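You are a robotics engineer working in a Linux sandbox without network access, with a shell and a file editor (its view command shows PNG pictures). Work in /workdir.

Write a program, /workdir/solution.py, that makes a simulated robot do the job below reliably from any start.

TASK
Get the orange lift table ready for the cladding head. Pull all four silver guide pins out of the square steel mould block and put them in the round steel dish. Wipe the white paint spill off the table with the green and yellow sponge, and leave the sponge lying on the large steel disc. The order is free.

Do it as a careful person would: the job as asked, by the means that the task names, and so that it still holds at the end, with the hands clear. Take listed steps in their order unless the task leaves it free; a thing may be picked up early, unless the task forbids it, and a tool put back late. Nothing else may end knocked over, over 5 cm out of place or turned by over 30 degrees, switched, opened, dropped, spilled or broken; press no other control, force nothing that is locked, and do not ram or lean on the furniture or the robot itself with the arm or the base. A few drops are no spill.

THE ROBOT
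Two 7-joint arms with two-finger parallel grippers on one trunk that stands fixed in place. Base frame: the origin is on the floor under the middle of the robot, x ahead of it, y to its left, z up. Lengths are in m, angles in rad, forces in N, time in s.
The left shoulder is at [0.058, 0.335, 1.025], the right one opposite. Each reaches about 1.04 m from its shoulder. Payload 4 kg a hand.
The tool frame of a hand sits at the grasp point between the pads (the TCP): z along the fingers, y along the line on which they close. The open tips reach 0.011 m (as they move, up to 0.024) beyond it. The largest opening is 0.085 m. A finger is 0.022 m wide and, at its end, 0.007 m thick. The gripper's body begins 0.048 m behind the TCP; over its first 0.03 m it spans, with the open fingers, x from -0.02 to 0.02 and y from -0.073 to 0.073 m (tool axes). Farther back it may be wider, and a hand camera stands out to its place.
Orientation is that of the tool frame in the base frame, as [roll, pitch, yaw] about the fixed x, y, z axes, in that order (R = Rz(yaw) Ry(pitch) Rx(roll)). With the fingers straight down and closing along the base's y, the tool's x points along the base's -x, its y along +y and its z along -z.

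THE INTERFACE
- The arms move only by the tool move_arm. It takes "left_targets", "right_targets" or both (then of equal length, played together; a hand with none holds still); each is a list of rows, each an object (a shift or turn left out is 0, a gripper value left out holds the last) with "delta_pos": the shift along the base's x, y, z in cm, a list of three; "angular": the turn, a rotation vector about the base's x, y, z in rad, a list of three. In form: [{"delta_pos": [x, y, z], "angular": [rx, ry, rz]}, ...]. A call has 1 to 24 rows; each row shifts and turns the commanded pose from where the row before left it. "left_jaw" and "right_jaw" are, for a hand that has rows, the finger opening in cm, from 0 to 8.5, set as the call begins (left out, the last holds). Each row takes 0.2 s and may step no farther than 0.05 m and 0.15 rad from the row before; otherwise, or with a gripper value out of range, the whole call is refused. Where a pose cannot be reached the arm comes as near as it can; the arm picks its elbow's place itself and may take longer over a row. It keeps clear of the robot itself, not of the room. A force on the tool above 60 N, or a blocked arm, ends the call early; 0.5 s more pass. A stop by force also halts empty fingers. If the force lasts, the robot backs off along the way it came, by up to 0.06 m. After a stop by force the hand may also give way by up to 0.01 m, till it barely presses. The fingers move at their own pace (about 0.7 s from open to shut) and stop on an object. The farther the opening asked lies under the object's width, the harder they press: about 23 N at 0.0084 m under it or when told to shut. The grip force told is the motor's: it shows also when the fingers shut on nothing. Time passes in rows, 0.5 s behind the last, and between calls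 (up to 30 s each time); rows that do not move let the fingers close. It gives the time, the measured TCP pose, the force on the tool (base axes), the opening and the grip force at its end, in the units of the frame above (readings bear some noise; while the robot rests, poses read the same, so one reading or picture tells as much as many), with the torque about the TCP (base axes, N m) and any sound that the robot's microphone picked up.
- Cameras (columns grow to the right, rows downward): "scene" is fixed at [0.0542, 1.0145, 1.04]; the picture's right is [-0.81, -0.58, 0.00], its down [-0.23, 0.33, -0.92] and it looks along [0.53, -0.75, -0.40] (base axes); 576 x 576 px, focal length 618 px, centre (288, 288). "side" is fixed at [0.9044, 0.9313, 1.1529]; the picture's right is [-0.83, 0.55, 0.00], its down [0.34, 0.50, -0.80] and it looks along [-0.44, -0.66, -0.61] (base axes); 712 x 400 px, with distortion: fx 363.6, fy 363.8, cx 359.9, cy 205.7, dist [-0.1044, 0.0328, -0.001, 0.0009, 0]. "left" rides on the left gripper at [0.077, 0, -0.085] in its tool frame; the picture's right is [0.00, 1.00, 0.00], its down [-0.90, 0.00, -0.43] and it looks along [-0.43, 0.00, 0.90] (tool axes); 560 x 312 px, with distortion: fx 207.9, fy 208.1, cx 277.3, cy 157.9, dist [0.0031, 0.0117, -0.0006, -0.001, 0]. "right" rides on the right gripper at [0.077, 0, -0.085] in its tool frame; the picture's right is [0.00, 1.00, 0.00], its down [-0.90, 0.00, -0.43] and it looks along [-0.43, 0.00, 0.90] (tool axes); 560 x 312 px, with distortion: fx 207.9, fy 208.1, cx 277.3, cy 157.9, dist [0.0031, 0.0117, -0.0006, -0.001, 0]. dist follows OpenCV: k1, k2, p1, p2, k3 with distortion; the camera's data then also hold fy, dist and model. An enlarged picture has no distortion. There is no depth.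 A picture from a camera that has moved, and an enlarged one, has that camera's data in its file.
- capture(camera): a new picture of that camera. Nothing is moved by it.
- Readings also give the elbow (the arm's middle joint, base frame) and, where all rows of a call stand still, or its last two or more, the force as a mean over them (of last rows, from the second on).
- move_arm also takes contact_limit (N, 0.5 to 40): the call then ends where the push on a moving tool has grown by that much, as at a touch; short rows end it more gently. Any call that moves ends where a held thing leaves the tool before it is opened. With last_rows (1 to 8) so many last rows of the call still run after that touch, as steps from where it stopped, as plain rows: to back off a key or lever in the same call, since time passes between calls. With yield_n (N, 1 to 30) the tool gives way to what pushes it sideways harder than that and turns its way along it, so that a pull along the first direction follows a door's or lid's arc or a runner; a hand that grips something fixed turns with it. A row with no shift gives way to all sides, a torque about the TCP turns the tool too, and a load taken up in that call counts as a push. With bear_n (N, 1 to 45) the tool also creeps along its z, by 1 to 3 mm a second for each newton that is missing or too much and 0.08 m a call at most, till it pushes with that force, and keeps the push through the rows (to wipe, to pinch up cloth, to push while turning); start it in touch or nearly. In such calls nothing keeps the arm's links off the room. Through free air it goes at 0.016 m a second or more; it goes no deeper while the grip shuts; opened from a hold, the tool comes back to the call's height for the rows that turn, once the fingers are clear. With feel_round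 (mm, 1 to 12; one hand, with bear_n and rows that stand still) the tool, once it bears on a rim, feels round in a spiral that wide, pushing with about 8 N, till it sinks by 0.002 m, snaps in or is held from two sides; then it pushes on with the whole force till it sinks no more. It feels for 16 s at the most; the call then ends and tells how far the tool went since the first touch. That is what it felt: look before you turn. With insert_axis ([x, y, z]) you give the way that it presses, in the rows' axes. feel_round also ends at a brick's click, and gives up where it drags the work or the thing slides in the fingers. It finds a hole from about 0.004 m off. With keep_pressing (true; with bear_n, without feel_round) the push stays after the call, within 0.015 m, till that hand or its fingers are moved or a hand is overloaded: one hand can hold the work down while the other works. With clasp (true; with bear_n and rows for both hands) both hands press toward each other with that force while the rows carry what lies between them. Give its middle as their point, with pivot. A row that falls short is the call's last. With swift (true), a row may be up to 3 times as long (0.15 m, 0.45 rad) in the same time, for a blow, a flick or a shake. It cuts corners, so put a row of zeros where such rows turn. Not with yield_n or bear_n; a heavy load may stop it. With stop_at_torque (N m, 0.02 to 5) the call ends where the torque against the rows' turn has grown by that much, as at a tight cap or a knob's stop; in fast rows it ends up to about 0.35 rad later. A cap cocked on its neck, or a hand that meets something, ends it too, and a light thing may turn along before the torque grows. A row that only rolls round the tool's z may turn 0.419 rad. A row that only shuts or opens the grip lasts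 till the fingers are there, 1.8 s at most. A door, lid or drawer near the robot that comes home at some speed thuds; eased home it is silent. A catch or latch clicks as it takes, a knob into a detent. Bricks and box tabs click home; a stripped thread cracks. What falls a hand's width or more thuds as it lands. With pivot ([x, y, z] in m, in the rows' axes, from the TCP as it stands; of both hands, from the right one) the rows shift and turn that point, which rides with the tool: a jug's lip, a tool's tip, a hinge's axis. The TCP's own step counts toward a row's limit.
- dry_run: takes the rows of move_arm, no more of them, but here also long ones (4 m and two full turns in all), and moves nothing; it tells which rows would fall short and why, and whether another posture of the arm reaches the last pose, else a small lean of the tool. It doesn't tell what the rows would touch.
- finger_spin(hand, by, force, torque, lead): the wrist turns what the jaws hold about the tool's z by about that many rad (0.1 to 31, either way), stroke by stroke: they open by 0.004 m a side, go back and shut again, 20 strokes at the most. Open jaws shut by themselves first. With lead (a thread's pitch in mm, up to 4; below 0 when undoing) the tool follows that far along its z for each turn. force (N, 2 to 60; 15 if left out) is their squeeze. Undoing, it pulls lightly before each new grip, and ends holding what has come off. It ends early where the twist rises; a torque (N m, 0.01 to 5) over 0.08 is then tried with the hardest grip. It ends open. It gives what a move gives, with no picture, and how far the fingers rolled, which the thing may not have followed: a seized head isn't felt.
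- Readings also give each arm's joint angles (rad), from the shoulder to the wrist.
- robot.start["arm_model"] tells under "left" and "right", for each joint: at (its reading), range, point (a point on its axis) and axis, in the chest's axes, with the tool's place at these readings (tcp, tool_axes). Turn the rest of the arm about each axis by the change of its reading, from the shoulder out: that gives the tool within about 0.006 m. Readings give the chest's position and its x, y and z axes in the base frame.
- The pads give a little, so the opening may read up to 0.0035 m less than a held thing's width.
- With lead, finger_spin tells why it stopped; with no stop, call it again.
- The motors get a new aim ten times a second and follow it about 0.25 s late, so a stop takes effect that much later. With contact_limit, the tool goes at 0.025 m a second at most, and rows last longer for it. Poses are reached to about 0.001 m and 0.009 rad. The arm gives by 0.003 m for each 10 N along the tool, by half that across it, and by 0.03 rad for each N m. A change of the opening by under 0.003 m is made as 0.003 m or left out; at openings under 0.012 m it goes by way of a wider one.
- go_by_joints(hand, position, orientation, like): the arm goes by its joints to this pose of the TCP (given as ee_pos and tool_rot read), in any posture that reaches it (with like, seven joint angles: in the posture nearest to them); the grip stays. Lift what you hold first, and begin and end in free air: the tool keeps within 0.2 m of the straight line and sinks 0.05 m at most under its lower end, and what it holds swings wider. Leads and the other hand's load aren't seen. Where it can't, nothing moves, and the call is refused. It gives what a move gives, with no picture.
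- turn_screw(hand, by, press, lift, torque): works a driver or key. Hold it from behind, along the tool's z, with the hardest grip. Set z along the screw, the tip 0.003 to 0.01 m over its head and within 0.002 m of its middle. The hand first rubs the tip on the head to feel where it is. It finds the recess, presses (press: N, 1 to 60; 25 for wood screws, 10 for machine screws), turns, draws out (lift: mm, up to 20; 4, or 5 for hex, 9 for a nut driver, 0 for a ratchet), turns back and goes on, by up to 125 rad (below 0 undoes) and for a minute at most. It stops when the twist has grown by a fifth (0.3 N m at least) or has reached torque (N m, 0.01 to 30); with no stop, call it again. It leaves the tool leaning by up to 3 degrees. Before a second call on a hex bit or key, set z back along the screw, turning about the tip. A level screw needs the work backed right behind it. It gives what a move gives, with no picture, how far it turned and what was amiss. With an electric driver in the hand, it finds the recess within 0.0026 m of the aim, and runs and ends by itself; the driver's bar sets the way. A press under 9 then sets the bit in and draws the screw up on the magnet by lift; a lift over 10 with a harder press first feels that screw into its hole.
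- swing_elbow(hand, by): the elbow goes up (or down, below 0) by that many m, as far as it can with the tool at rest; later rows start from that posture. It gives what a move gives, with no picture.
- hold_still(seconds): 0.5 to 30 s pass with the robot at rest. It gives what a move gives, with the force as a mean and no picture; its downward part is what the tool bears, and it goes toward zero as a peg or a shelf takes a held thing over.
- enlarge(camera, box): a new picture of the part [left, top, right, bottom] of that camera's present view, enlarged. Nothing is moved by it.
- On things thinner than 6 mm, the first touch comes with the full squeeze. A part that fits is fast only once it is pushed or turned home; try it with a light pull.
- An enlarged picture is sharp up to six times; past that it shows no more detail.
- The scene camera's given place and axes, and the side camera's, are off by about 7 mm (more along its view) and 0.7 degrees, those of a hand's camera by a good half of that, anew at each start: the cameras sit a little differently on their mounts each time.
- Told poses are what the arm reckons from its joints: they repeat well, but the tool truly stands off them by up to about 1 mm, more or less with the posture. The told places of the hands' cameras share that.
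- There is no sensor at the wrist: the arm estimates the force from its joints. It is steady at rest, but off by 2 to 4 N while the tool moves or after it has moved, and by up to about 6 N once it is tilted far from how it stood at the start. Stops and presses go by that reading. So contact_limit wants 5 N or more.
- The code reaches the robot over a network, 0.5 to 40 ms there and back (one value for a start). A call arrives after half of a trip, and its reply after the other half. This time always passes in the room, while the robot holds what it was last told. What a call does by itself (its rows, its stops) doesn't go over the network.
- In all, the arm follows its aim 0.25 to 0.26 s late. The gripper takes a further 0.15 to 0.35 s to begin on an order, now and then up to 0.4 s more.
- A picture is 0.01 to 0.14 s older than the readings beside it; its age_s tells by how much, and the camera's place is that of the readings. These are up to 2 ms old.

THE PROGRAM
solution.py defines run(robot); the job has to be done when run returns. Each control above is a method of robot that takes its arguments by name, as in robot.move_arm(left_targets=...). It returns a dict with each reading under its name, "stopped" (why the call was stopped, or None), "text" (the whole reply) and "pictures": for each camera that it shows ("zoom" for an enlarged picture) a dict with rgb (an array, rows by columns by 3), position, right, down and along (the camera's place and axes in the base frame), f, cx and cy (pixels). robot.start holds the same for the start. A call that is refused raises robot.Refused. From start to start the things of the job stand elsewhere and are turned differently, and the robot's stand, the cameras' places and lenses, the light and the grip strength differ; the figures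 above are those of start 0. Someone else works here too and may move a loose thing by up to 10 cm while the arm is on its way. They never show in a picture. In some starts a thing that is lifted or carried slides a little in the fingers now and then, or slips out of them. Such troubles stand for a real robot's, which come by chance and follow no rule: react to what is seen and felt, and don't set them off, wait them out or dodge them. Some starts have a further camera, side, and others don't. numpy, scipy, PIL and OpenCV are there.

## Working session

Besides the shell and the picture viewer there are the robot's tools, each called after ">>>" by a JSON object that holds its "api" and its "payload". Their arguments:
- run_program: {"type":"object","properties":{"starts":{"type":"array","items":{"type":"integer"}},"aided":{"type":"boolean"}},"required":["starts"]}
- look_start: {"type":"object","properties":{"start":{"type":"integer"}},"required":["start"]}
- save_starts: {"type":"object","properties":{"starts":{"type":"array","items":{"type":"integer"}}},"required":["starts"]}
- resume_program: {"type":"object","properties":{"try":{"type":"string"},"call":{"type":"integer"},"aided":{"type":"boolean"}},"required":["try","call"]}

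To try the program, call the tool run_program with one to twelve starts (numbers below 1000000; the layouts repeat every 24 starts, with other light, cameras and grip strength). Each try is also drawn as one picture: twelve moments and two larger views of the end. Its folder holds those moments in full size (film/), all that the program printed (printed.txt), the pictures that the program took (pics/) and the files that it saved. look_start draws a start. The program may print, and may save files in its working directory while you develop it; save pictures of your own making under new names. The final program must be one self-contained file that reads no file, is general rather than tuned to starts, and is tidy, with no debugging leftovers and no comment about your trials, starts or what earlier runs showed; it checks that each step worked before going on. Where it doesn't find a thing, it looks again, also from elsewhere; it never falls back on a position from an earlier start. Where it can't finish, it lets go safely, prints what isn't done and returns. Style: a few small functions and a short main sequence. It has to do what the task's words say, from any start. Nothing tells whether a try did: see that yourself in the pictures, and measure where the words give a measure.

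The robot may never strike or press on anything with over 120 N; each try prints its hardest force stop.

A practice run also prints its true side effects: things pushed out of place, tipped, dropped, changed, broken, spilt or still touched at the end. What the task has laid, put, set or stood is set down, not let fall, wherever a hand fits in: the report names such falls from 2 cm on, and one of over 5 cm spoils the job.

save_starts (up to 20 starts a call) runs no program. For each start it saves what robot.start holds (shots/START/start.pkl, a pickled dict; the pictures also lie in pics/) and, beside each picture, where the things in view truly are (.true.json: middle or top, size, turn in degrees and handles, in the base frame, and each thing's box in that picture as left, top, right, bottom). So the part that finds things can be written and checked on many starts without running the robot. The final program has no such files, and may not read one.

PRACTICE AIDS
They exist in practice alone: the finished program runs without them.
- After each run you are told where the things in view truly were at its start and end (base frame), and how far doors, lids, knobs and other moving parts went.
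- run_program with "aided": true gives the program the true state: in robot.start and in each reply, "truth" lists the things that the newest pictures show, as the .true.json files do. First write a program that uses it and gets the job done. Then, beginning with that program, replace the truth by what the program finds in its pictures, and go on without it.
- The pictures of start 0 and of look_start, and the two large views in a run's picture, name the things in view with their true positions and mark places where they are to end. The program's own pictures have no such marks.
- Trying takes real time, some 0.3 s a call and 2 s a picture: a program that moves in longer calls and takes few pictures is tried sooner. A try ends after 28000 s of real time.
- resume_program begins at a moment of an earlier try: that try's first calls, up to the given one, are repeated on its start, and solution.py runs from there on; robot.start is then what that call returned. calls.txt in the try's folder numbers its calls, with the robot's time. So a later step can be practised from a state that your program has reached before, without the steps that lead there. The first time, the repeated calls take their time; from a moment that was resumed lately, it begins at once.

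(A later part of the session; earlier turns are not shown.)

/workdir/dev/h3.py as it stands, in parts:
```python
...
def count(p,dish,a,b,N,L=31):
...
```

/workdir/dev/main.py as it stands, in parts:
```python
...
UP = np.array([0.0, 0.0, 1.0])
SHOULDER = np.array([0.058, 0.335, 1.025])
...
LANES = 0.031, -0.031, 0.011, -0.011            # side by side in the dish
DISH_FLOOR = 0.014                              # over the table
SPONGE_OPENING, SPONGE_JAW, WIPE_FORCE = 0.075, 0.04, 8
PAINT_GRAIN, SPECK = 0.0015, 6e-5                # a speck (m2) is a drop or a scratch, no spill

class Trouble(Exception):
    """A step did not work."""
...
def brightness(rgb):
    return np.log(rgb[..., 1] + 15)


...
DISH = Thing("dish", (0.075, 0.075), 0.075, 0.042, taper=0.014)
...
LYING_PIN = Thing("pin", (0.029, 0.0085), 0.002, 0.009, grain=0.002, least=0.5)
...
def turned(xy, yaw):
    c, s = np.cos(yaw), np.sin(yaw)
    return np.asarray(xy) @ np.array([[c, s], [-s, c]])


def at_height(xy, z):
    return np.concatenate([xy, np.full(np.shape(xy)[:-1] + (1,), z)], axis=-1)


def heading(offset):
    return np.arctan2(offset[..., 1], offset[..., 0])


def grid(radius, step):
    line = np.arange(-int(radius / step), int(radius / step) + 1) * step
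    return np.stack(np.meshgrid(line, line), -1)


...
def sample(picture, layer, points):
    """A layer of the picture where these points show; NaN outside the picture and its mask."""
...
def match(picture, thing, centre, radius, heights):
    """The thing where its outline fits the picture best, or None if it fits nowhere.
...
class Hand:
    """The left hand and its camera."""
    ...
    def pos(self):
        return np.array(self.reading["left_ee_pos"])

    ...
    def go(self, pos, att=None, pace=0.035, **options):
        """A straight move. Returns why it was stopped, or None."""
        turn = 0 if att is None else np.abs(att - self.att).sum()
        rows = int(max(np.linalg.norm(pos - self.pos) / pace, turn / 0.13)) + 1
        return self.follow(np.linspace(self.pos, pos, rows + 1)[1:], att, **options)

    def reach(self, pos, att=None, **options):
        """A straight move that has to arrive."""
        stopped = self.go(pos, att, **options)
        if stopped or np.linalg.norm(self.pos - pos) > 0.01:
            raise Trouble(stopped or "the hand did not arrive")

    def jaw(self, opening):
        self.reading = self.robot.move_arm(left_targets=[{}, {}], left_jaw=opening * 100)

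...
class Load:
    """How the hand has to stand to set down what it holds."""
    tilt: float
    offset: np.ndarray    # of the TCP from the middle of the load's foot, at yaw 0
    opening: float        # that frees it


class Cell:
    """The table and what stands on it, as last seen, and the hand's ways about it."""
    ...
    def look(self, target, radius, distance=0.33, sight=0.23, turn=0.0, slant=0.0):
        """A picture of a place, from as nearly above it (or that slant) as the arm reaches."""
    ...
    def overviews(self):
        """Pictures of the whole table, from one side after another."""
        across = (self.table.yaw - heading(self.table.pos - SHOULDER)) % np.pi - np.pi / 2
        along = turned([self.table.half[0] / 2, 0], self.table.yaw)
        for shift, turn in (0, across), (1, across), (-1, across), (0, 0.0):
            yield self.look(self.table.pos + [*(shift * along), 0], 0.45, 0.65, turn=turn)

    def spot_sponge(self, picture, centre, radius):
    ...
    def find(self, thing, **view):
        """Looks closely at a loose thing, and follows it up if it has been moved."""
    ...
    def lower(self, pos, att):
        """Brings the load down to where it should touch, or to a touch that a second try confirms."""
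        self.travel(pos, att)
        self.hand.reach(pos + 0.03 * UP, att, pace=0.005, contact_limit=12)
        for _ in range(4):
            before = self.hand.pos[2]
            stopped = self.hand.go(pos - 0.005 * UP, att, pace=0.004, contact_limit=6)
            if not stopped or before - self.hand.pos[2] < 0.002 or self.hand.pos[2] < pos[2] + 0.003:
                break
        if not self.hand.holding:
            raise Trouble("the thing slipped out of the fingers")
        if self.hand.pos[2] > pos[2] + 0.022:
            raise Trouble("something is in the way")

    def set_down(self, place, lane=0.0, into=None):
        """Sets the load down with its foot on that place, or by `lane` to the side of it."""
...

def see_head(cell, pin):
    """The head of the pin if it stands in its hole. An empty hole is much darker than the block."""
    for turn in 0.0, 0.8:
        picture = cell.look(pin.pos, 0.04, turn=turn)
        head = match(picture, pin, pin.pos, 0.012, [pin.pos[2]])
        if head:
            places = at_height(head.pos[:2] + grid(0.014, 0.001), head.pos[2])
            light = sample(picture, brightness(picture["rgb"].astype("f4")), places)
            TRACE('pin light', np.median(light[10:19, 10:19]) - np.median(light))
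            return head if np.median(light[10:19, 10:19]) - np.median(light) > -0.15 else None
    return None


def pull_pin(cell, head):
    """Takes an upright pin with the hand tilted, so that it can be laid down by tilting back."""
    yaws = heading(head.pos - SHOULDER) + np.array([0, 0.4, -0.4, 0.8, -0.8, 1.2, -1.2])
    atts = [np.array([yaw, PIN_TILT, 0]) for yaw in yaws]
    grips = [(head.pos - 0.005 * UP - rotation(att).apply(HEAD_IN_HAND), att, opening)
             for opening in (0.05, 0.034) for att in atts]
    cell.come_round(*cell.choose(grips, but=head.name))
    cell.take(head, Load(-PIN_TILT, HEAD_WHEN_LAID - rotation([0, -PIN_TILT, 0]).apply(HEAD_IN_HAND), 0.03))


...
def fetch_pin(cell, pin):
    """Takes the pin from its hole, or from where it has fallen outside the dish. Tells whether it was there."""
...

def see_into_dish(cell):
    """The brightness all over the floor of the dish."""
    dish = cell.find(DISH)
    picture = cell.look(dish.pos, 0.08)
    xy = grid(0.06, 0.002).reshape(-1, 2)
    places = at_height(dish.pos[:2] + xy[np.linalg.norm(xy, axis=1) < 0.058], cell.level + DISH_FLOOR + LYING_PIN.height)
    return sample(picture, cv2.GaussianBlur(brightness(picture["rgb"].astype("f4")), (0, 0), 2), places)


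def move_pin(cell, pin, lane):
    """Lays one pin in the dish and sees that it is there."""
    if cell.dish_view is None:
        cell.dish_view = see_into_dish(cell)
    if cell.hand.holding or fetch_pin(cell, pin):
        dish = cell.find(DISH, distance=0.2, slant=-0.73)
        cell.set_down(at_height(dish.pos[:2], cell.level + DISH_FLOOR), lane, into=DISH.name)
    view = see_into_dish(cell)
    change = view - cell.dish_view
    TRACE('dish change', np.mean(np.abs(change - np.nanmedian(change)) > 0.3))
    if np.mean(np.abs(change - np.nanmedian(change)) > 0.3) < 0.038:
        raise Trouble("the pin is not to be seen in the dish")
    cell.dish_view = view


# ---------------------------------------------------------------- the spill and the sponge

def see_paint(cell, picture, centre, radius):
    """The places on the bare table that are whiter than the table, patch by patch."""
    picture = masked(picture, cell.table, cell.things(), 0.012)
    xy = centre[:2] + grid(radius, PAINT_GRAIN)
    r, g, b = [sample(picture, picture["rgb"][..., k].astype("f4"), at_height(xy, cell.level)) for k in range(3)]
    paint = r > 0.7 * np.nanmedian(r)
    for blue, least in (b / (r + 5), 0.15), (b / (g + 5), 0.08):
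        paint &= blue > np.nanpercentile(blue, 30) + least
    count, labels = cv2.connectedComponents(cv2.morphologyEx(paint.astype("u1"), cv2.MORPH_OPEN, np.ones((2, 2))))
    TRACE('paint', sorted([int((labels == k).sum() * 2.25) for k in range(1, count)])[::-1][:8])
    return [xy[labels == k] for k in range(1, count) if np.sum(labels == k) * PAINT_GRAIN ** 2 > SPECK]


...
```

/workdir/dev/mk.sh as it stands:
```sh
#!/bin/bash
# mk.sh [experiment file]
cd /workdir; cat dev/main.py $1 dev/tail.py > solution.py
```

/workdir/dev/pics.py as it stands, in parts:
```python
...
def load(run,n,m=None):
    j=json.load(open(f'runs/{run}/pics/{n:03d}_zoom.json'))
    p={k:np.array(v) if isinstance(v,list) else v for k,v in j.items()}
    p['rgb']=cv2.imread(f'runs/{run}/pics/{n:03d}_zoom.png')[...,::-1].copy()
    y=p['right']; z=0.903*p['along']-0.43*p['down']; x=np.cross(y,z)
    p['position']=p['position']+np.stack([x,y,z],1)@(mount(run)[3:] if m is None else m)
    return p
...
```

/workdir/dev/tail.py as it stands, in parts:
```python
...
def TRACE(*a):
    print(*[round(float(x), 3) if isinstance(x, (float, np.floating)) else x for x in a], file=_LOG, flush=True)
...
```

View /workdir/dev/a.png

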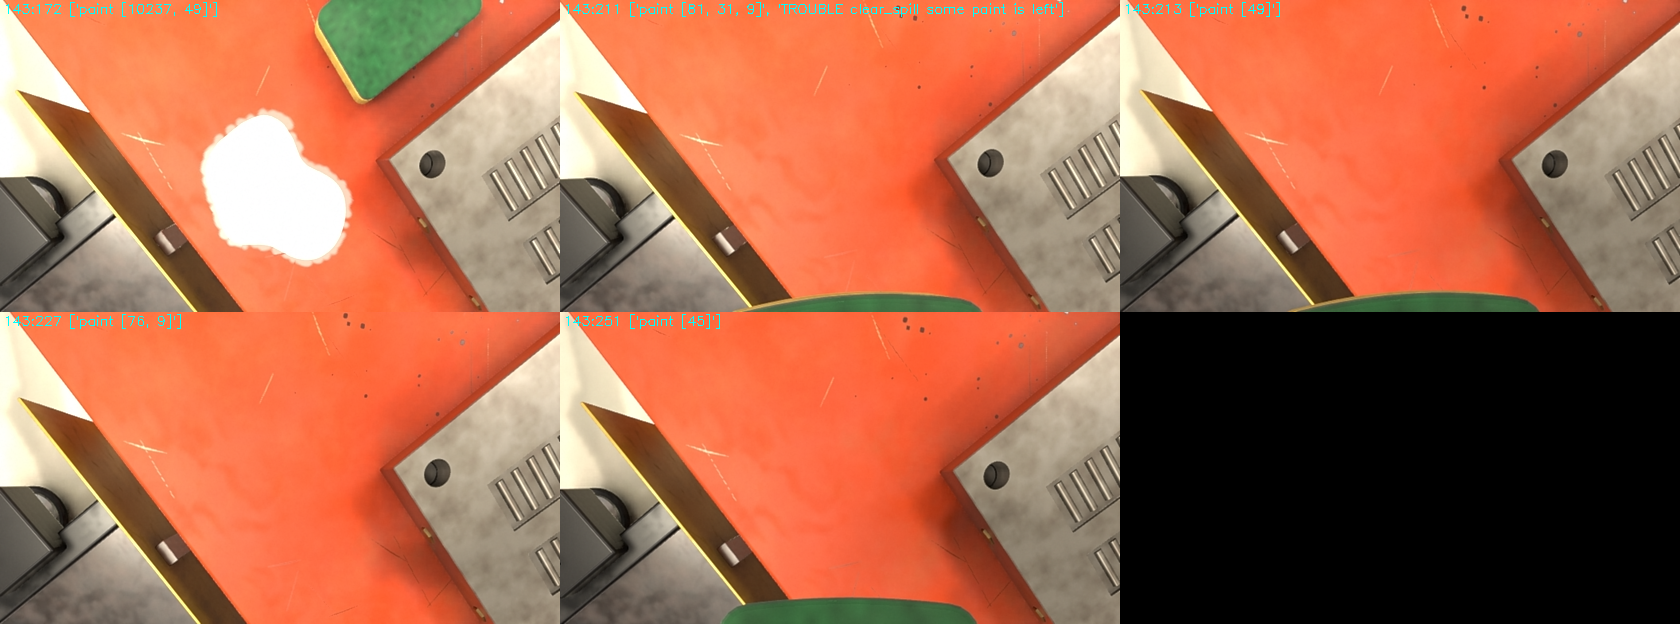

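```bash
cd /workdir && cp dev/main.py dev/main_v3.py && python - <<'E'
s=open('dev/main.py').read()
def rep(a,b):
    global s
    assert s.count(a)==1,(s.count(a),a)
    s=s.replace(a,b)
rep('''    opening: float        # that frees it
''','''    opening: float        # that frees it
    leeway: float = 0.022  # by how much it may touch early
''')
rep('''        """Pictures of the whole table, from one side after another."""
        across = (self.table.yaw - heading(self.table.pos - SHOULDER)) % np.pi - np.pi / 2
        along = turned([self.table.half[0] / 2, 0], self.table.yaw)
        for shift, turn in (0, across), (1, across), (-1, across), (0, 0.0):
            yield self.look(self.table.pos + [*(shift * along), 0], 0.45, 0.65, turn=turn)
''','''        """A picture of the whole table, then closer ones of its quarters."""
        for part in (0, 0), *product((0.5, -0.5), repeat=2):
            place = self.table.pos + at_height(turned(np.multiply(part, self.table.half), self.table.yaw), 0)
            across = (self.table.yaw - heading(place - SHOULDER)) % np.pi - np.pi / 2
            yield self.look(place, *((0.18, 0.48, 0.29) if any(part) else (0.45, 0.65)), turn=across)
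''')
rep('''        self.hand.reach(pos + 0.03 * UP, att, pace=0.005, contact_limit=12)
        for _ in range(4):
            before = self.hand.pos[2]
            stopped = self.hand.go(pos - 0.005 * UP, att, pace=0.004, contact_limit=6)
''','''        self.hand.go(pos + 0.03 * UP, att, pace=0.005, contact_limit=12)
        for _ in range(4):
            before = self.hand.pos[2]
            stopped = self.hand.holding and self.hand.go(pos - 0.005 * UP, att, pace=0.004, contact_limit=6)
''')
rep('''        if self.hand.pos[2] > pos[2] + 0.022:
''','''        if self.hand.pos[2] > pos[2] + self.load.leeway:
            self.load.leeway = 0.045      # the same touch after a new look means that the load hangs low
''')
a=s.index('def see_head'); b=s.index('def pull_pin')
s=s[:a]+'''def see_head(cell, pin):
    """The head of the pin if it stands in its hole, or has caught in the hole's mouth. A head is evenly lit."""
    for turn in 0.0, 0.8:
        picture = cell.look(pin.pos, 0.04, turn=turn)
        light = brightness(picture["rgb"].astype("f4"))
        for radius, raised in (0.012, 0.0), (0.03, 0.024):
            head = match(picture, pin, pin.pos, radius, [pin.pos[2] + raised])
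            if head: TRACE('pin light', np.std(sample(picture, light, head.pos + at_height(grid(0.005, 0.001), 0))))
            if head and np.std(sample(picture, light, head.pos + at_height(grid(0.005, 0.001), 0))) < 0.12:
                return head
    return None


'''+s[b:]
a=s.index('def see_into_dish'); b=s.index('# ---------------------------------------------------------------- the spill')
s=s[:a]+'''def see_into_dish(cell):
    """A map of the sharp dark lines in the dish. Pins draw such lines, reflections do not."""
    dish = cell.find(DISH)
    picture = cell.look(dish.pos, 0.08)
    xy = grid(0.065, DISH_GRAIN)
    places = at_height(dish.pos[:2] + xy, cell.level + DISH_FLOOR + LYING_PIN.height)
    light = np.nan_to_num(sample(picture, brightness(picture["rgb"].astype("f4")), places), nan=5)
    lines = cv2.GaussianBlur(light, (0, 0), 5) - cv2.GaussianBlur(light, (0, 0), 2)
    return lines * (np.linalg.norm(xy, axis=-1) < 0.058)


def move_pin(cell, pin, lane):
    """Lays one pin in the dish and sees that it is there."""
    if cell.dish_view is None:
        cell.dish_view = see_into_dish(cell)
    if cell.hand.holding or fetch_pin(cell, pin):
        dish = cell.find(DISH, distance=0.2, slant=-0.73)
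        cell.set_down(at_height(dish.pos[:2], cell.level + DISH_FLOOR), lane, into=DISH.name)
    view = see_into_dish(cell)
    new_lines = view - cv2.dilate(cell.dish_view, np.ones((7, 7))) > 0.06
    TRACE('dish change', new_lines.sum() * 0.25)
    if new_lines.sum() * DISH_GRAIN ** 2 < 1e-4:
        raise Trouble("the pin is not to be seen in the dish")
    cell.dish_view = view


'''+s[b:]
rep('''DISH_FLOOR = 0.014                              # over the table
''','''DISH_FLOOR = 0.014                              # over the table
DISH_GRAIN = 0.0005
''')
rep('np.ones((2, 2))','np.ones((3, 3))')
open('dev/main.py','w').write(s)
E
cat dev/x3.py; dev/mk.sh
```

```text
# ---- experiment: injected slips and stale beliefs
import inspect, os
_plain = run
def run(robot):
    rng = np.random.default_rng(int(robot.start['left_ee_pos'][0] * 1e4) + int(robot.start['pictures']['left']['rgb'].sum()) % 1000)
    st = dict(plan=None, pins=0, sponge=0, moves=0)
    follow, take, find, fetch = Hand.follow, Cell.take, Cell.find, fetch_pin
    def take2(self, thing, load, squeeze=0.0):
        st['plan'] = None
        take(self, thing, load, squeeze)
        if thing.name == 'sponge':
            if st['sponge'] < 1 and rng.random() < 0.5: st['sponge'] += 1; st['plan'] = [rng.uniform(0.02, 0.5), 8.5]
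        elif st['pins'] < 2 and thing.name != 'pin' and rng.random() < 0.6:
            st['pins'] += 1
            st['plan'] = [0.025 + rng.uniform(0.0, 0.55) * np.linalg.norm((self.seen['dish'].pos - thing.pos)[:2]), 4.5]
    def follow2(self, points, att=None, **options):
        if st['plan'] and self.holding and not options:
            run_ = np.cumsum(np.linalg.norm(np.diff([self.pos, *points], axis=0), axis=1))
            if run_[-1] < st['plan'][0]: st['plan'][0] -= run_[-1]
            else:
                part = st['plan'][0] / run_[-1]; jaw = st['plan'][1]; st['plan'] = None
                a = None if att is None else self.att + part * (att - self.att)
                self.go(self.pos + part * (points[-1] - self.pos), a)
                self.jaw(jaw / 100); self.jaw(jaw / 100)
                TRACE('DROP at', self.pos, [(t['name'][:6], t['centre'], t.get('tilt')) for t in self.reading.get('truth', []) if t['name'] in ('guide pin', 'sponge')])
                return 'the held thing left the tool'
        return follow(self, points, att, **options)
    def find2(self, thing, **view):
        if thing.name in self.seen and st['moves'] < 3 and rng.random() < 0.15:
            t = self.seen[thing.name]
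            for _ in range(20):
                d = turned([rng.uniform(0.05, 0.1), 0], rng.uniform(0, 6.28))
                if self.table.distance(t.pos[:2] + d) < -0.04 and all(o.distance(t.pos[:2] + d) > t.half[0] for o in self.things(t.name)):
                    self.seen[thing.name] = replace(t, pos=t.pos + [*d, 0]); st['moves'] += 1
                    TRACE('FAKEMOVE', thing.name, d, view); break
        return find(self, thing, **view)
    def fetch2(cell, pin):
        if pin.name == 'pin 3' and 'block' not in st and rng.random() < 0.25:
            st['block'] = d = turned([rng.uniform(0.02, 0.08), 0], rng.uniform(0, 6.28))
            for t in cell.pins + [cell.seen[BLOCK.name]]: t.pos[:2] += d
            TRACE('FAKEMOVE block', d)
        return fetch(cell, pin)
    Hand.follow, Cell.take, Cell.find = follow2, take2, find2
    globals()['fetch_pin'] = fetch2
    _plain(robot)
```

>>> {"api": "run_program", "payload": {"starts": [136,143]}}

```text
start 136: the program ran to its end; ended at 325 s after 161 calls; force stops 0; side effects: none; picture: runs/015_start136/film.png
truly, at the start (base frame, m): guide pin middle [0.642, 0.312, 0.564], turned -135.0 degrees; steel parts dish middle [0.457, 0.072, 0.536], turned 121.0 degrees; guide pin middle [0.537, 0.196, 0.564], turned -135.0 degrees; guide pin middle [0.743, 0.221, 0.564], turned -135.0 degrees; guide pin middle [0.638, 0.105, 0.564], turned -135.0 degrees; sponge middle [0.74, 0.588, 0.531]; large steel disc middle [0.835, 0.442, 0.526], turned 44.0 degrees; mould block middle [0.64, 0.209, 0.54], turned -132.0 degrees; lift table top middle [0.67, 0.256, 0.507], slid to -0.0 (shut -0.16, open 0.16)
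truly, at the end (base frame, m): guide pin middle [0.466, 0.092, 0.539], turned 69.0 degrees; steel parts dish middle [0.457, 0.072, 0.536], turned 121.0 degrees; guide pin middle [0.477, 0.115, 0.538], turned 69.0 degrees; guide pin middle [0.446, 0.067, 0.538], turned -122.0 degrees; guide pin middle [0.432, 0.049, 0.538], turned -127.0 degrees; sponge middle [0.837, 0.443, 0.553]; large steel disc middle [0.835, 0.442, 0.526], turned 44.0 degrees; lift table top middle [0.67, 0.256, 0.507], slid to -0.0 (shut -0.16, open 0.16); mould block middle [0.64, 0.209, 0.54], turned -132.0 degrees
truly, parts that move: lift table top slides from -160 (shut) to 160 (open) mm: -0 at the start, -0 to -0 on the way, -0 at the end; inner lift cross arm turns from -22 (shut) to 26 (open) degrees: -0 at the start, -0 to -0 on the way, -0 at the end; outer lift cross arm turns from -22 (shut) to 26 (open) degrees: -0 at the start, -0 to -0 on the way, -0 at the end; right screen wing turns from 0 (shut) to 47 (open) degrees: -0 at the start, -0 to -0 on the way, -0 at the end; lowering valve knob turns from 0 (shut) to 90 (open) degrees: 0 at the start, 0 to 0 on the way, 0 at the end; far outer jack crank turns from 0 (shut) to 1080 (open) degrees: -0 at the start, -0 to -0 on the way, -0 at the end; lift pump plunger slides from 0 (shut) to 40 (open) mm: -0 at the start, -0 to -0 on the way, -0 at the end; far inner jack crank turns from 0 (shut) to 1080 (open) degrees: -0 at the start, -0 to -0 on the way, -0 at the end
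move_pin: the pin 2 did not come along
Done.

start 143: the program ran to its end; ended at 309 s after 151 calls; force stops 0; side effects: none; picture: runs/015_start143/film.png
truly, at the start (base frame, m): guide pin middle [0.571, 0.312, 0.564], turned -135.0 degrees; steel parts dish middle [0.332, 0.129, 0.536], turned -55.0 degrees; guide pin middle [0.466, 0.196, 0.564], turned -135.0 degrees; guide pin middle [0.672, 0.221, 0.564], turned -135.0 degrees; guide pin middle [0.568, 0.105, 0.564], turned -135.0 degrees; sponge middle [0.659, 0.354, 0.531]; large steel disc middle [0.844, 0.237, 0.526], turned -125.0 degrees; mould block middle [0.569, 0.209, 0.54], turned -132.0 degrees
truly, at the end (base frame, m): guide pin middle [0.337, 0.14, 0.538], turned -131.0 degrees; steel parts dish middle [0.332, 0.129, 0.536], turned -55.0 degrees; guide pin middle [0.349, 0.167, 0.539], turned -128.0 degrees; guide pin middle [0.32, 0.122, 0.538], turned -128.0 degrees; guide pin middle [0.303, 0.103, 0.539], turned -129.0 degrees; sponge middle [0.845, 0.238, 0.553]; large steel disc middle [0.844, 0.237, 0.526], turned -125.0 degrees; mould block middle [0.569, 0.209, 0.54], turned -132.0 degrees; lift table top middle [0.599, 0.256, 0.507], slid to -0.0 (shut -0.16, open 0.16)
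truly, parts that move: lift table top slides from -160 (shut) to 160 (open) mm: -0 at the start, -0 to -0 on the way, -0 at the end; inner lift cross arm turns from -22 (shut) to 26 (open) degrees: -0 at the start, -0 to -0 on the way, -0 at the end; outer lift cross arm turns from -22 (shut) to 26 (open) degrees: -0 at the start, -0 to -0 on the way, -0 at the end; right screen wing turns from 0 (shut) to 47 (open) degrees: -0 at the start, -0 to -0 on the way, -0 at the end; lowering valve knob turns from 0 (shut) to 90 (open) degrees: 0 at the start, 0 to 0 on the way, 0 at the end; left screen wing turns from 0 (shut) to 25 (open) degrees: 0 at the start, 0 to 0 on the way, 0 at the end
Done.
```

```bash
cd /workdir && cat > dev/x4.py <<'E'

# ---- experiment: each pin is let go once, over its hole or on the way
_plain = run
def run(robot):
    rng = np.random.default_rng(int(robot.start['left_ee_pos'][0] * 1e4) + int(robot.start['pictures']['left']['rgb'].sum()) % 1000)
    st = dict(plan=None, done=set())
    follow, take = Hand.follow, Cell.take
    def report(hand, what):
        hand.jaw(0.045)
        TRACE('DROP', what, hand.pos, [(t['centre'], t.get('tilt')) for t in hand.reading.get('truth', []) if t['name'] == 'guide pin'])
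    def take2(self, thing, load, squeeze=0.0):
        st['plan'] = None
        take(self, thing, load, squeeze)
        if thing.name.startswith('pin ') and thing.name not in st['done']:
            st['done'].add(thing.name)
            if rng.random() < 0.45:
                d = turned([rng.uniform(0.0005, 0.005), 0], rng.uniform(0, 6.28))
                self.hand.go(self.hand.pos + [*d, rng.uniform(-0.003, 0.024)])
                self.hand.jaw(0.04); report(self.hand, 'hole')
                self.hand.jaw(0.0) if False else None
                raise Trouble('let go over the hole')
            st['plan'] = rng.uniform(0.0, 0.8)
    def follow2(self, points, att=None, **options):
        if st['plan'] is not None and self.holding and not options and len(points) > 5:
            k = int(st['plan'] * len(points)); st['plan'] = None
            atts = np.linspace(self.att, att, len(points) + 1)[1:]
            if k: follow(self, points[:k], atts[k - 1])
            n = min(k + 3, len(points))
            follow(self, points[k:n], atts[n - 1], left_jaw=4.5)
            report(self, 'way')
            return 'let go on the way'
        return follow(self, points, att, **options)
    Hand.follow, Cell.take = follow2, take2
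    _plain(robot)
    robot.capture(camera='scene')
E
python - <<'E'
s=open('/workdir/dev/x4.py').read()
s=s.replace("                self.hand.jaw(0.0) if False else None\n","")
# skip the wiping in this experiment
s=s.replace("    _plain(robot)\n","    globals().update(clear_spill=lambda cell: None, leave_sponge=lambda cell: None)\n    _plain(robot)\n")
open('/workdir/dev/x4.py','w').write(s)
E
dev/mk.sh dev/x4.py
```

```text
(no output)
```

>>> {"api": "run_program", "payload": {"starts": [121,124,128,132,133,135,136,140], "aided": true}}

```text
start 121: the program ran to its end; ended at 661 s after 381 calls; force stops 0; side effects: pin was dropped, not set down; sponge was laid on the spill, not wiped over it; guide pin was let fall 9 cm into its place; picture: runs/016_start121/film.png
truly, at the start (base frame, m): guide pin middle [0.606, 0.348, 0.564], turned -135.0 degrees; steel parts dish middle [0.412, 0.131, 0.536], turned 158.0 degrees; guide pin middle [0.502, 0.232, 0.564], turned -135.0 degrees; guide pin middle [0.707, 0.257, 0.564], turned -135.0 degrees; guide pin middle [0.603, 0.141, 0.564], turned -135.0 degrees; sponge middle [0.64, 0.542, 0.531]; large steel disc middle [0.824, 0.459, 0.526], turned 161.0 degrees; mould block middle [0.605, 0.244, 0.54], turned -132.0 degrees; lift table top middle [0.635, 0.292, 0.507], slid to -0.0 (shut -0.16, open 0.16)
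truly, at the end (base frame, m): guide pin middle [0.542, 0.283, 0.594], turned -128.0 degrees; steel parts dish middle [0.412, 0.131, 0.536], turned 158.0 degrees; guide pin middle [0.429, 0.157, 0.539], turned -120.0 degrees; guide pin middle [0.818, 0.348, 0.525], turned -22.0 degrees; guide pin middle [0.395, 0.104, 0.538], turned 42.0 degrees; sponge middle [0.64, 0.542, 0.531]; large steel disc middle [0.824, 0.459, 0.526], turned 161.0 degrees; mould block middle [0.605, 0.244, 0.54], turned -132.0 degrees; lift table top middle [0.635, 0.292, 0.507], slid to -0.0 (shut -0.16, open 0.16); inner lift cross arm middle [0.649, 0.306, 0.322], turned to -0.0 degrees (shut -22.0, open 26.0); outer lift cross arm middle [0.649, 0.306, 0.322], turned to -0.0 degrees (shut -22.0, open 26.0)
truly, parts that move: lift table top slides from -160 (shut) to 160 (open) mm: -0 at the start, -0 to -0 on the way, -0 at the end; inner lift cross arm turns from -22 (shut) to 26 (open) degrees: -0 at the start, -0 to -0 on the way, -0 at the end; outer lift cross arm turns from -22 (shut) to 26 (open) degrees: -0 at the start, -0 to -0 on the way, -0 at the end; right screen wing turns from 0 (shut) to 47 (open) degrees: -0 at the start, -0 to -0 on the way, -0 at the end
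move_pin: let go over the hole
move_pin: let go on the way
move_pin: the pin did not come along
move_pin: the pin had to be moved into the open first
move_pin: let go on the way
move_pin: the pin did not come along
move_pin: the pin did not come along
move_pin: the pin did not come along
move_pin: the pin did not come along
move_pin: let go over the hole
move_pin: the pin did not come along
move_pin: the pin did not come along
move_pin: the pin did not come along
move_pin: the pin did not come along
move_pin: the pin did not come along
move_pin: the pin did not come along
move_pin: the pin did not come along
move_pin: the pin did not come along
move_pin: the pin did not come along
move_pin: the pin did not come along
move_pin: the pin did not come along
move_pin: the pin did not come along
move_pin: the pin did not come along
move_pin: the pin did not come along
Not done: pin 3 into the dish, pin 4 into the dish

start 124: the program ran to its end; ended at 626 s after 391 calls; force stops 0; side effects: pin was dropped, not set down; pin was dropped, not set down; sponge was laid on the spill, not wiped over it; guide pin was let fall 9 cm into its place; guide pin was let fall 10 cm into its place; picture: runs/016_start124/film.png
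truly, at the start (base frame, m): guide pin middle [0.571, 0.312, 0.564], turned -135.0 degrees; steel parts dish middle [0.389, 0.293, 0.536], turned -140.0 degrees; guide pin middle [0.466, 0.196, 0.564], turned -135.0 degrees; guide pin middle [0.672, 0.221, 0.564], turned -135.0 degrees; guide pin middle [0.568, 0.105, 0.564], turned -135.0 degrees; sponge middle [0.621, 0.525, 0.531]; large steel disc middle [0.8, 0.33, 0.526], turned 36.0 degrees; mould block middle [0.569, 0.209, 0.54], turned -132.0 degrees; lift table top middle [0.599, 0.256, 0.507], slid to -0.0 (shut -0.16, open 0.16)
truly, at the end (base frame, m): guide pin middle [0.408, 0.26, 0.538], turned 95.0 degrees; steel parts dish middle [0.389, 0.293, 0.536], turned -139.0 degrees; guide pin middle [0.441, 0.23, 0.525], turned -48.0 degrees; guide pin middle [0.386, 0.286, 0.538], turned -93.0 degrees; guide pin middle [0.39, 0.307, 0.538], turned 103.0 degrees; sponge middle [0.621, 0.525, 0.531]; large steel disc middle [0.8, 0.33, 0.526], turned 36.0 degrees
truly, parts that move: lift table top slides from -160 (shut) to 160 (open) mm: -0 at the start, -0 to -0 on the way, -0 at the end; inner lift cross arm turns from -22 (shut) to 26 (open) degrees: -0 at the start, -0 to -0 on the way, -0 at the end; outer lift cross arm turns from -22 (shut) to 26 (open) degrees: -0 at the start, -0 to -0 on the way, -0 at the end; right screen wing turns from 0 (shut) to 47 (open) degrees: -0 at the start, -0 to -0 on the way, -0 at the end
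move_pin: let go on the way
move_pin: the pin did not come along
move_pin: there is no way to get the hand there
move_pin: the pin did not come along
move_pin: there is no way to get the hand there
move_pin: let go on the way
move_pin: there is no way to get the hand there
move_pin: there is no way to get the hand there
move_pin: there is no way to get the hand there
move_pin: there is no way to get the hand there
move_pin: let go on the way
move_pin: let go on the way
move_pin: there is no way to get the hand there
move_pin: there is no way to get the hand there
move_pin: the hand did not arrive
move_pin: the hand did not arrive
move_pin: the hand did not arrive
move_pin: the hand did not arrive
move_pin: the hand did not arrive
move_pin: the hand did not arrive
move_pin: the hand did not arrive
move_pin: the hand did not arrive
Not done: pin 1 into the dish, pin 2 into the dish

start 128: the program ran to its end; ended at 551 s after 347 calls; force stops 0; side effects: pin was dropped, not set down; sponge was laid on the spill, not wiped over it; guide pin was let fall 9 cm into its place; picture: runs/016_start128/film.png
truly, at the start (base frame, m): guide pin middle [0.606, 0.277, 0.564], turned -135.0 degrees; steel parts dish middle [0.392, 0.235, 0.536], turned 49.0 degrees; guide pin middle [0.502, 0.161, 0.564], turned -135.0 degrees; guide pin middle [0.707, 0.186, 0.564], turned -135.0 degrees; guide pin middle [0.603, 0.07, 0.564], turned -135.0 degrees; sponge middle [0.745, 0.255, 0.531]; large steel disc middle [0.859, 0.398, 0.526], turned -87.0 degrees; mould block middle [0.605, 0.173, 0.54], turned -132.0 degrees; lift table top middle [0.635, 0.221, 0.507], slid to -0.0 (shut -0.16, open 0.16)
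truly, at the end (base frame, m): guide pin middle [0.383, 0.203, 0.538], turned 79.0 degrees; steel parts dish middle [0.392, 0.235, 0.536], turned 49.0 degrees; guide pin middle [0.424, 0.232, 0.538], turned -143.0 degrees; guide pin middle [0.717, 0.189, 0.586], turned -129.0 degrees; guide pin middle [0.388, 0.227, 0.539], turned -119.0 degrees; sponge middle [0.745, 0.255, 0.531]; large steel disc middle [0.859, 0.398, 0.526], turned -87.0 degrees; mould block middle [0.605, 0.173, 0.54], turned -132.0 degrees; lift table top middle [0.635, 0.221, 0.507], slid to -0.0 (shut -0.16, open 0.16)
truly, parts that move: lift table top slides from -160 (shut) to 160 (open) mm: -0 at the start, -0 to -0 on the way, -0 at the end; inner lift cross arm turns from -22 (shut) to 26 (open) degrees: -0 at the start, -0 to -0 on the way, -0 at the end; outer lift cross arm turns from -22 (shut) to 26 (open) degrees: -0 at the start, -0 to -0 on the way, -0 at the end; lift ram rod slides from -80 (shut) to 160 (open) mm: -0 at the start, -0 to -0 on the way, -0 at the end; right screen wing turns from 0 (shut) to 47 (open) degrees: -0 at the start, -0 to -0 on the way, -0 at the end
move_pin: let go on the way
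move_pin: let go over the hole
move_pin: let go over the hole
move_pin: let go over the hole
move_pin: the pin is not to be seen in the dish
move_pin: the pin is not to be seen in the dish
move_pin: the pin is not to be seen in the dish
move_pin: the pin is not to be seen in the dish
move_pin: the pin is not to be seen in the dish
move_pin: the pin is not to be seen in the dish
move_pin: the pin is not to be seen in the dish
move_pin: the pin is not to be seen in the dish
move_pin: the pin is not to be seen in the dish
Not done: pin 4 into the dish

start 132: the program ran to its end; ended at 428 s after 262 calls; force stops 0; side effects: pin was dropped, not set down; sponge was laid on the spill, not wiped over it; guide pin was let fall 6 cm into its place; picture: runs/016_start132/film.png
truly, at the start (base frame, m): guide pin middle [0.571, 0.312, 0.564], turned -135.0 degrees; steel parts dish middle [0.305, 0.156, 0.536], turned -22.0 degrees; guide pin middle [0.466, 0.196, 0.564], turned -135.0 degrees; guide pin middle [0.672, 0.221, 0.564], turned -135.0 degrees; guide pin middle [0.568, 0.105, 0.564], turned -135.0 degrees; sponge middle [0.74, 0.537, 0.531]; large steel disc middle [0.761, 0.337, 0.526], turned -71.0 degrees; mould block middle [0.569, 0.209, 0.54], turned -132.0 degrees; lift table top middle [0.599, 0.256, 0.507], slid to -0.0 (shut -0.16, open 0.16)
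truly, at the end (base frame, m): guide pin middle [0.474, 0.395, 0.525], turned -131.0 degrees; steel parts dish middle [0.305, 0.156, 0.536], turned -22.0 degrees; guide pin middle [0.319, 0.183, 0.539], turned -131.0 degrees; guide pin middle [0.297, 0.148, 0.538], turned -129.0 degrees; guide pin middle [0.28, 0.115, 0.539], turned -127.0 degrees; sponge middle [0.74, 0.537, 0.531]; large steel disc middle [0.761, 0.337, 0.526], turned -71.0 degrees; mould block middle [0.569, 0.209, 0.54], turned -132.0 degrees; lift table top middle [0.599, 0.256, 0.507], slid to -0.0 (shut -0.16, open 0.16)
truly, parts that move: lift table top slides from -160 (shut) to 160 (open) mm: -0 at the start, -0 to -0 on the way, -0 at the end; inner lift cross arm turns from -22 (shut) to 26 (open) degrees: -0 at the start, -0 to -0 on the way, -0 at the end; outer lift cross arm turns from -22 (shut) to 26 (open) degrees: -0 at the start, -0 to -0 on the way, -0 at the end; right screen wing turns from 0 (shut) to 47 (open) degrees: -0 at the start, -0 to -0 on the way, -0 at the end
move_pin: let go on the way
move_pin: let go over the hole
move_pin: let go over the hole
move_pin: the pin is not to be seen in the dish
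move_pin: the pin is not to be seen in the dish
move_pin: the pin is not to be seen in the dish
move_pin: the pin is not to be seen in the dish
move_pin: let go on the way
Done.

start 133: the program ran to its end; ended at 264 s after 155 calls; force stops 0; side effects: sponge was laid on the spill, not wiped over it; picture: runs/016_start133/film.png
truly, at the start (base frame, m): guide pin middle [0.606, 0.277, 0.564], turned -135.0 degrees; steel parts dish middle [0.349, 0.197, 0.536], turned 135.0 degrees; guide pin middle [0.502, 0.161, 0.564], turned -135.0 degrees; guide pin middle [0.707, 0.186, 0.564], turned -135.0 degrees; guide pin middle [0.603, 0.07, 0.564], turned -135.0 degrees; sponge middle [0.657, 0.468, 0.531]; large steel disc middle [0.906, 0.281, 0.526], turned 24.0 degrees; mould block middle [0.605, 0.173, 0.54], turned -132.0 degrees; lift table top middle [0.635, 0.221, 0.507], slid to -0.0 (shut -0.16, open 0.16)
truly, at the end (base frame, m): guide pin middle [0.327, 0.156, 0.538], turned 34.0 degrees; steel parts dish middle [0.349, 0.197, 0.536], turned 135.0 degrees; guide pin middle [0.357, 0.241, 0.539], turned 76.0 degrees; guide pin middle [0.342, 0.184, 0.539], turned -125.0 degrees; guide pin middle [0.362, 0.203, 0.538], turned -135.0 degrees; sponge middle [0.657, 0.468, 0.531]; large steel disc middle [0.906, 0.281, 0.526], turned 24.0 degrees; mould block middle [0.605, 0.173, 0.54], turned -132.0 degrees; lift table top middle [0.635, 0.221, 0.507], slid to -0.0 (shut -0.16, open 0.16)
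truly, parts that move: lift table top slides from -160 (shut) to 160 (open) mm: -0 at the start, -0 to -0 on the way, -0 at the end; inner lift cross arm turns from -22 (shut) to 26 (open) degrees: -0 at the start, -0 to -0 on the way, -0 at the end; outer lift cross arm turns from -22 (shut) to 26 (open) degrees: -0 at the start, -0 to -0 on the way, -0 at the end; right screen wing turns from 0 (shut) to 47 (open) degrees: -0 at the start, -0 to -0 on the way, -0 at the end
move_pin: let go over the hole
move_pin: let go over the hole
move_pin: let go over the hole
move_pin: let go on the way
Done.

start 135: the program ran to its end; ended at 536 s after 318 calls; force stops 0; side effects: pin was dropped, not set down; pin was dropped, not set down; pin was dropped, not set down; sponge was laid on the spill, not wiped over it; guide pin was let fall 11 cm into its place; guide pin was let fall 6 cm into its place; picture: runs/016_start135/film.png
truly, at the start (base frame, m): guide pin middle [0.606, 0.348, 0.564], turned -135.0 degrees; steel parts dish middle [0.448, 0.108, 0.536], turned -48.0 degrees; guide pin middle [0.502, 0.232, 0.564], turned -135.0 degrees; guide pin middle [0.707, 0.257, 0.564], turned -135.0 degrees; guide pin middle [0.603, 0.141, 0.564], turned -135.0 degrees; sponge middle [0.629, 0.567, 0.531]; large steel disc middle [0.787, 0.432, 0.526], turned -13.0 degrees; mould block middle [0.605, 0.244, 0.54], turned -132.0 degrees; lift table top middle [0.635, 0.292, 0.507], slid to -0.0 (shut -0.16, open 0.16)
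truly, at the end (base frame, m): guide pin middle [0.524, 0.167, 0.525], turned -140.0 degrees; steel parts dish middle [0.448, 0.108, 0.536], turned -48.0 degrees; guide pin middle [0.463, 0.148, 0.539], turned -103.0 degrees; guide pin middle [0.439, 0.102, 0.538], turned -114.0 degrees; guide pin middle [0.47, 0.067, 0.538], turned -40.0 degrees; sponge middle [0.636, 0.567, 0.531]; large steel disc middle [0.787, 0.432, 0.526], turned -13.0 degrees; mould block middle [0.605, 0.244, 0.54], turned -132.0 degrees; lift table top middle [0.635, 0.292, 0.507], slid to -0.0 (shut -0.16, open 0.16)
truly, parts that move: lift table top slides from -160 (shut) to 160 (open) mm: -0 at the start, -0 to -0 on the way, -0 at the end; inner lift cross arm turns from -22 (shut) to 26 (open) degrees: -0 at the start, -0 to -0 on the way, -0 at the end; outer lift cross arm turns from -22 (shut) to 26 (open) degrees: -0 at the start, -0 to -0 on the way, -0 at the end; lowering valve knob turns from 0 (shut) to 90 (open) degrees: 0 at the start, 0 to 0 on the way, 0 at the end; lift pump plunger slides from 0 (shut) to 40 (open) mm: -0 at the start, -0 to -0 on the way, -0 at the end; right screen wing turns from 0 (shut) to 47 (open) degrees: -0 at the start, -0 to -0 on the way, -0 at the end
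move_pin: let go on the way
move_pin: the pin did not come along
move_pin: the hand did not arrive
move_pin: let go on the way
move_pin: let go on the way
move_pin: there is no way to get the hand there
move_pin: there is no way to get the hand there
move_pin: there is no way to get the hand there
move_pin: there is no way to get the hand there
move_pin: let go on the way
move_pin: there is no way to get the hand there
move_pin: there is no way to get the hand there
move_pin: there is no way to get the hand there
move_pin: there is no way to get the hand there
move_pin: there is no way to get the hand there
Not done: pin 3 into the dish

start 136: the program ran to its end; ended at 834 s after 527 calls; force stops 0; side effects: pin was dropped, not set down; pin was dropped, not set down; pin was dropped, not set down; sponge was laid on the spill, not wiped over it; guide pin was let fall 8 cm into its place; guide pin was let fall 11 cm into its place; picture: runs/016_start136/film.png
truly, at the start (base frame, m): guide pin middle [0.642, 0.312, 0.564], turned -135.0 degrees; steel parts dish middle [0.457, 0.072, 0.536], turned 121.0 degrees; guide pin middle [0.537, 0.196, 0.564], turned -135.0 degrees; guide pin middle [0.743, 0.221, 0.564], turned -135.0 degrees; guide pin middle [0.638, 0.105, 0.564], turned -135.0 degrees; sponge middle [0.74, 0.588, 0.531]; large steel disc middle [0.835, 0.442, 0.526], turned 44.0 degrees; mould block middle [0.64, 0.209, 0.54], turned -132.0 degrees; lift table top middle [0.67, 0.256, 0.507], slid to -0.0 (shut -0.16, open 0.16)
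truly, at the end (base frame, m): guide pin middle [0.583, 0.452, 0.525], turned 17.0 degrees; steel parts dish middle [0.457, 0.072, 0.536], turned 121.0 degrees; guide pin middle [0.411, 0.079, 0.539], turned -10.0 degrees; guide pin middle [0.509, 0.123, 0.525], turned 42.0 degrees; guide pin middle [0.436, 0.05, 0.539], turned -176.0 degrees; sponge middle [0.74, 0.588, 0.531]; large steel disc middle [0.835, 0.442, 0.526], turned 44.0 degrees; mould block middle [0.64, 0.209, 0.54], turned -132.0 degrees; lift table top middle [0.67, 0.256, 0.507], slid to -0.0 (shut -0.16, open 0.16)
truly, parts that move: lift table top slides from -160 (shut) to 160 (open) mm: -0 at the start, -0 to -0 on the way, -0 at the end; inner lift cross arm turns from -22 (shut) to 26 (open) degrees: -0 at the start, -0 to -0 on the way, -0 at the end; outer lift cross arm turns from -22 (shut) to 26 (open) degrees: -0 at the start, -0 to -0 on the way, -0 at the end; right screen wing turns from 0 (shut) to 47 (open) degrees: -0 at the start, -0 to -0 on the way, -0 at the end
move_pin: let go on the way
move_pin: let go on the way
move_pin: the pin 3 did not come along
move_pin: let go over the hole
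move_pin: the pin is not to be seen in the dish
move_pin: the pin is not to be seen in the dish
move_pin: the pin is not to be seen in the dish
move_pin: let go on the way
move_pin: the pin is not to be seen in the dish
move_pin: the pin is not to be seen in the dish
move_pin: the pin is not to be seen in the dish
move_pin: the pin is not to be seen in the dish
move_pin: the pin is not to be seen in the dish
move_pin: the pin is not to be seen in the dish
move_pin: the pin is not to be seen in the dish
move_pin: the pin is not to be seen in the dish
move_pin: the pin is not to be seen in the dish
move_pin: the pin is not to be seen in the dish
move_pin: the pin is not to be seen in the dish
move_pin: the pin is not to be seen in the dish
move_pin: the pin is not to be seen in the dish
move_pin: the pin is not to be seen in the dish
Not done: pin 3 into the dish, pin 4 into the dish

start 140: the program ran to its end; ended at 503 s after 324 calls; force stops 0; side effects: pin was dropped, not set down; pin was dropped, not set down; sponge was laid on the spill, not wiped over it; guide pin was let fall 6 cm into its place; guide pin was let fall 10 cm into its place; picture: runs/016_start140/film.png
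truly, at the start (base frame, m): guide pin middle [0.571, 0.312, 0.564], turned -135.0 degrees; steel parts dish middle [0.334, 0.255, 0.536], turned 137.0 degrees; guide pin middle [0.466, 0.196, 0.564], turned -135.0 degrees; guide pin middle [0.672, 0.221, 0.564], turned -135.0 degrees; guide pin middle [0.568, 0.105, 0.564], turned -135.0 degrees; sponge middle [0.614, 0.547, 0.531]; large steel disc middle [0.682, 0.386, 0.526], turned -47.0 degrees; mould block middle [0.569, 0.209, 0.54], turned -132.0 degrees; lift table top middle [0.599, 0.256, 0.507], slid to -0.0 (shut -0.16, open 0.16)
truly, at the end (base frame, m): guide pin middle [0.531, 0.337, 0.525], turned 161.0 degrees; steel parts dish middle [0.334, 0.255, 0.536], turned 137.0 degrees; guide pin middle [0.424, 0.235, 0.524], turned 111.0 degrees; guide pin middle [0.33, 0.246, 0.538], turned -108.0 degrees; guide pin middle [0.339, 0.3, 0.538], turned 83.0 degrees; sponge middle [0.614, 0.547, 0.531]; large steel disc middle [0.682, 0.386, 0.526], turned -47.0 degrees; mould block middle [0.569, 0.209, 0.54], turned -132.0 degrees; lift table top middle [0.599, 0.256, 0.507], slid to -0.0 (shut -0.16, open 0.16)
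truly, parts that move: lift table top slides from -160 (shut) to 160 (open) mm: -0 at the start, -0 to -0 on the way, -0 at the end; inner lift cross arm turns from -22 (shut) to 26 (open) degrees: -0 at the start, -0 to -0 on the way, -0 at the end; outer lift cross arm turns from -22 (shut) to 26 (open) degrees: -0 at the start, -0 to -0 on the way, -0 at the end; right screen wing turns from 0 (shut) to 47 (open) degrees: -0 at the start, -0 to -0 on the way, -0 at the end
move_pin: let go on the way
move_pin: there is no way to get the hand there
move_pin: there is no way to get the hand there
move_pin: there is no way to get the hand there
move_pin: there is no way to get the hand there
move_pin: let go on the way
move_pin: there is no way to get the hand there
move_pin: there is no way to get the hand there
move_pin: there is no way to get the hand there
move_pin: there is no way to get the hand there
move_pin: let go over the hole
move_pin: let go on the way
move_pin: there is no way to get the hand there
move_pin: there is no way to get the hand there
move_pin: there is no way to get the hand there
move_pin: there is no way to get the hand there
move_pin: there is no way to get the hand there
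move_pin: there is no way to get the hand there
move_pin: there is no way to get the hand there
move_pin: there is no way to get the hand there
move_pin: there is no way to get the hand there
move_pin: there is no way to get the hand there
Not done: pin 1 into the dish, pin 2 into the dish
```

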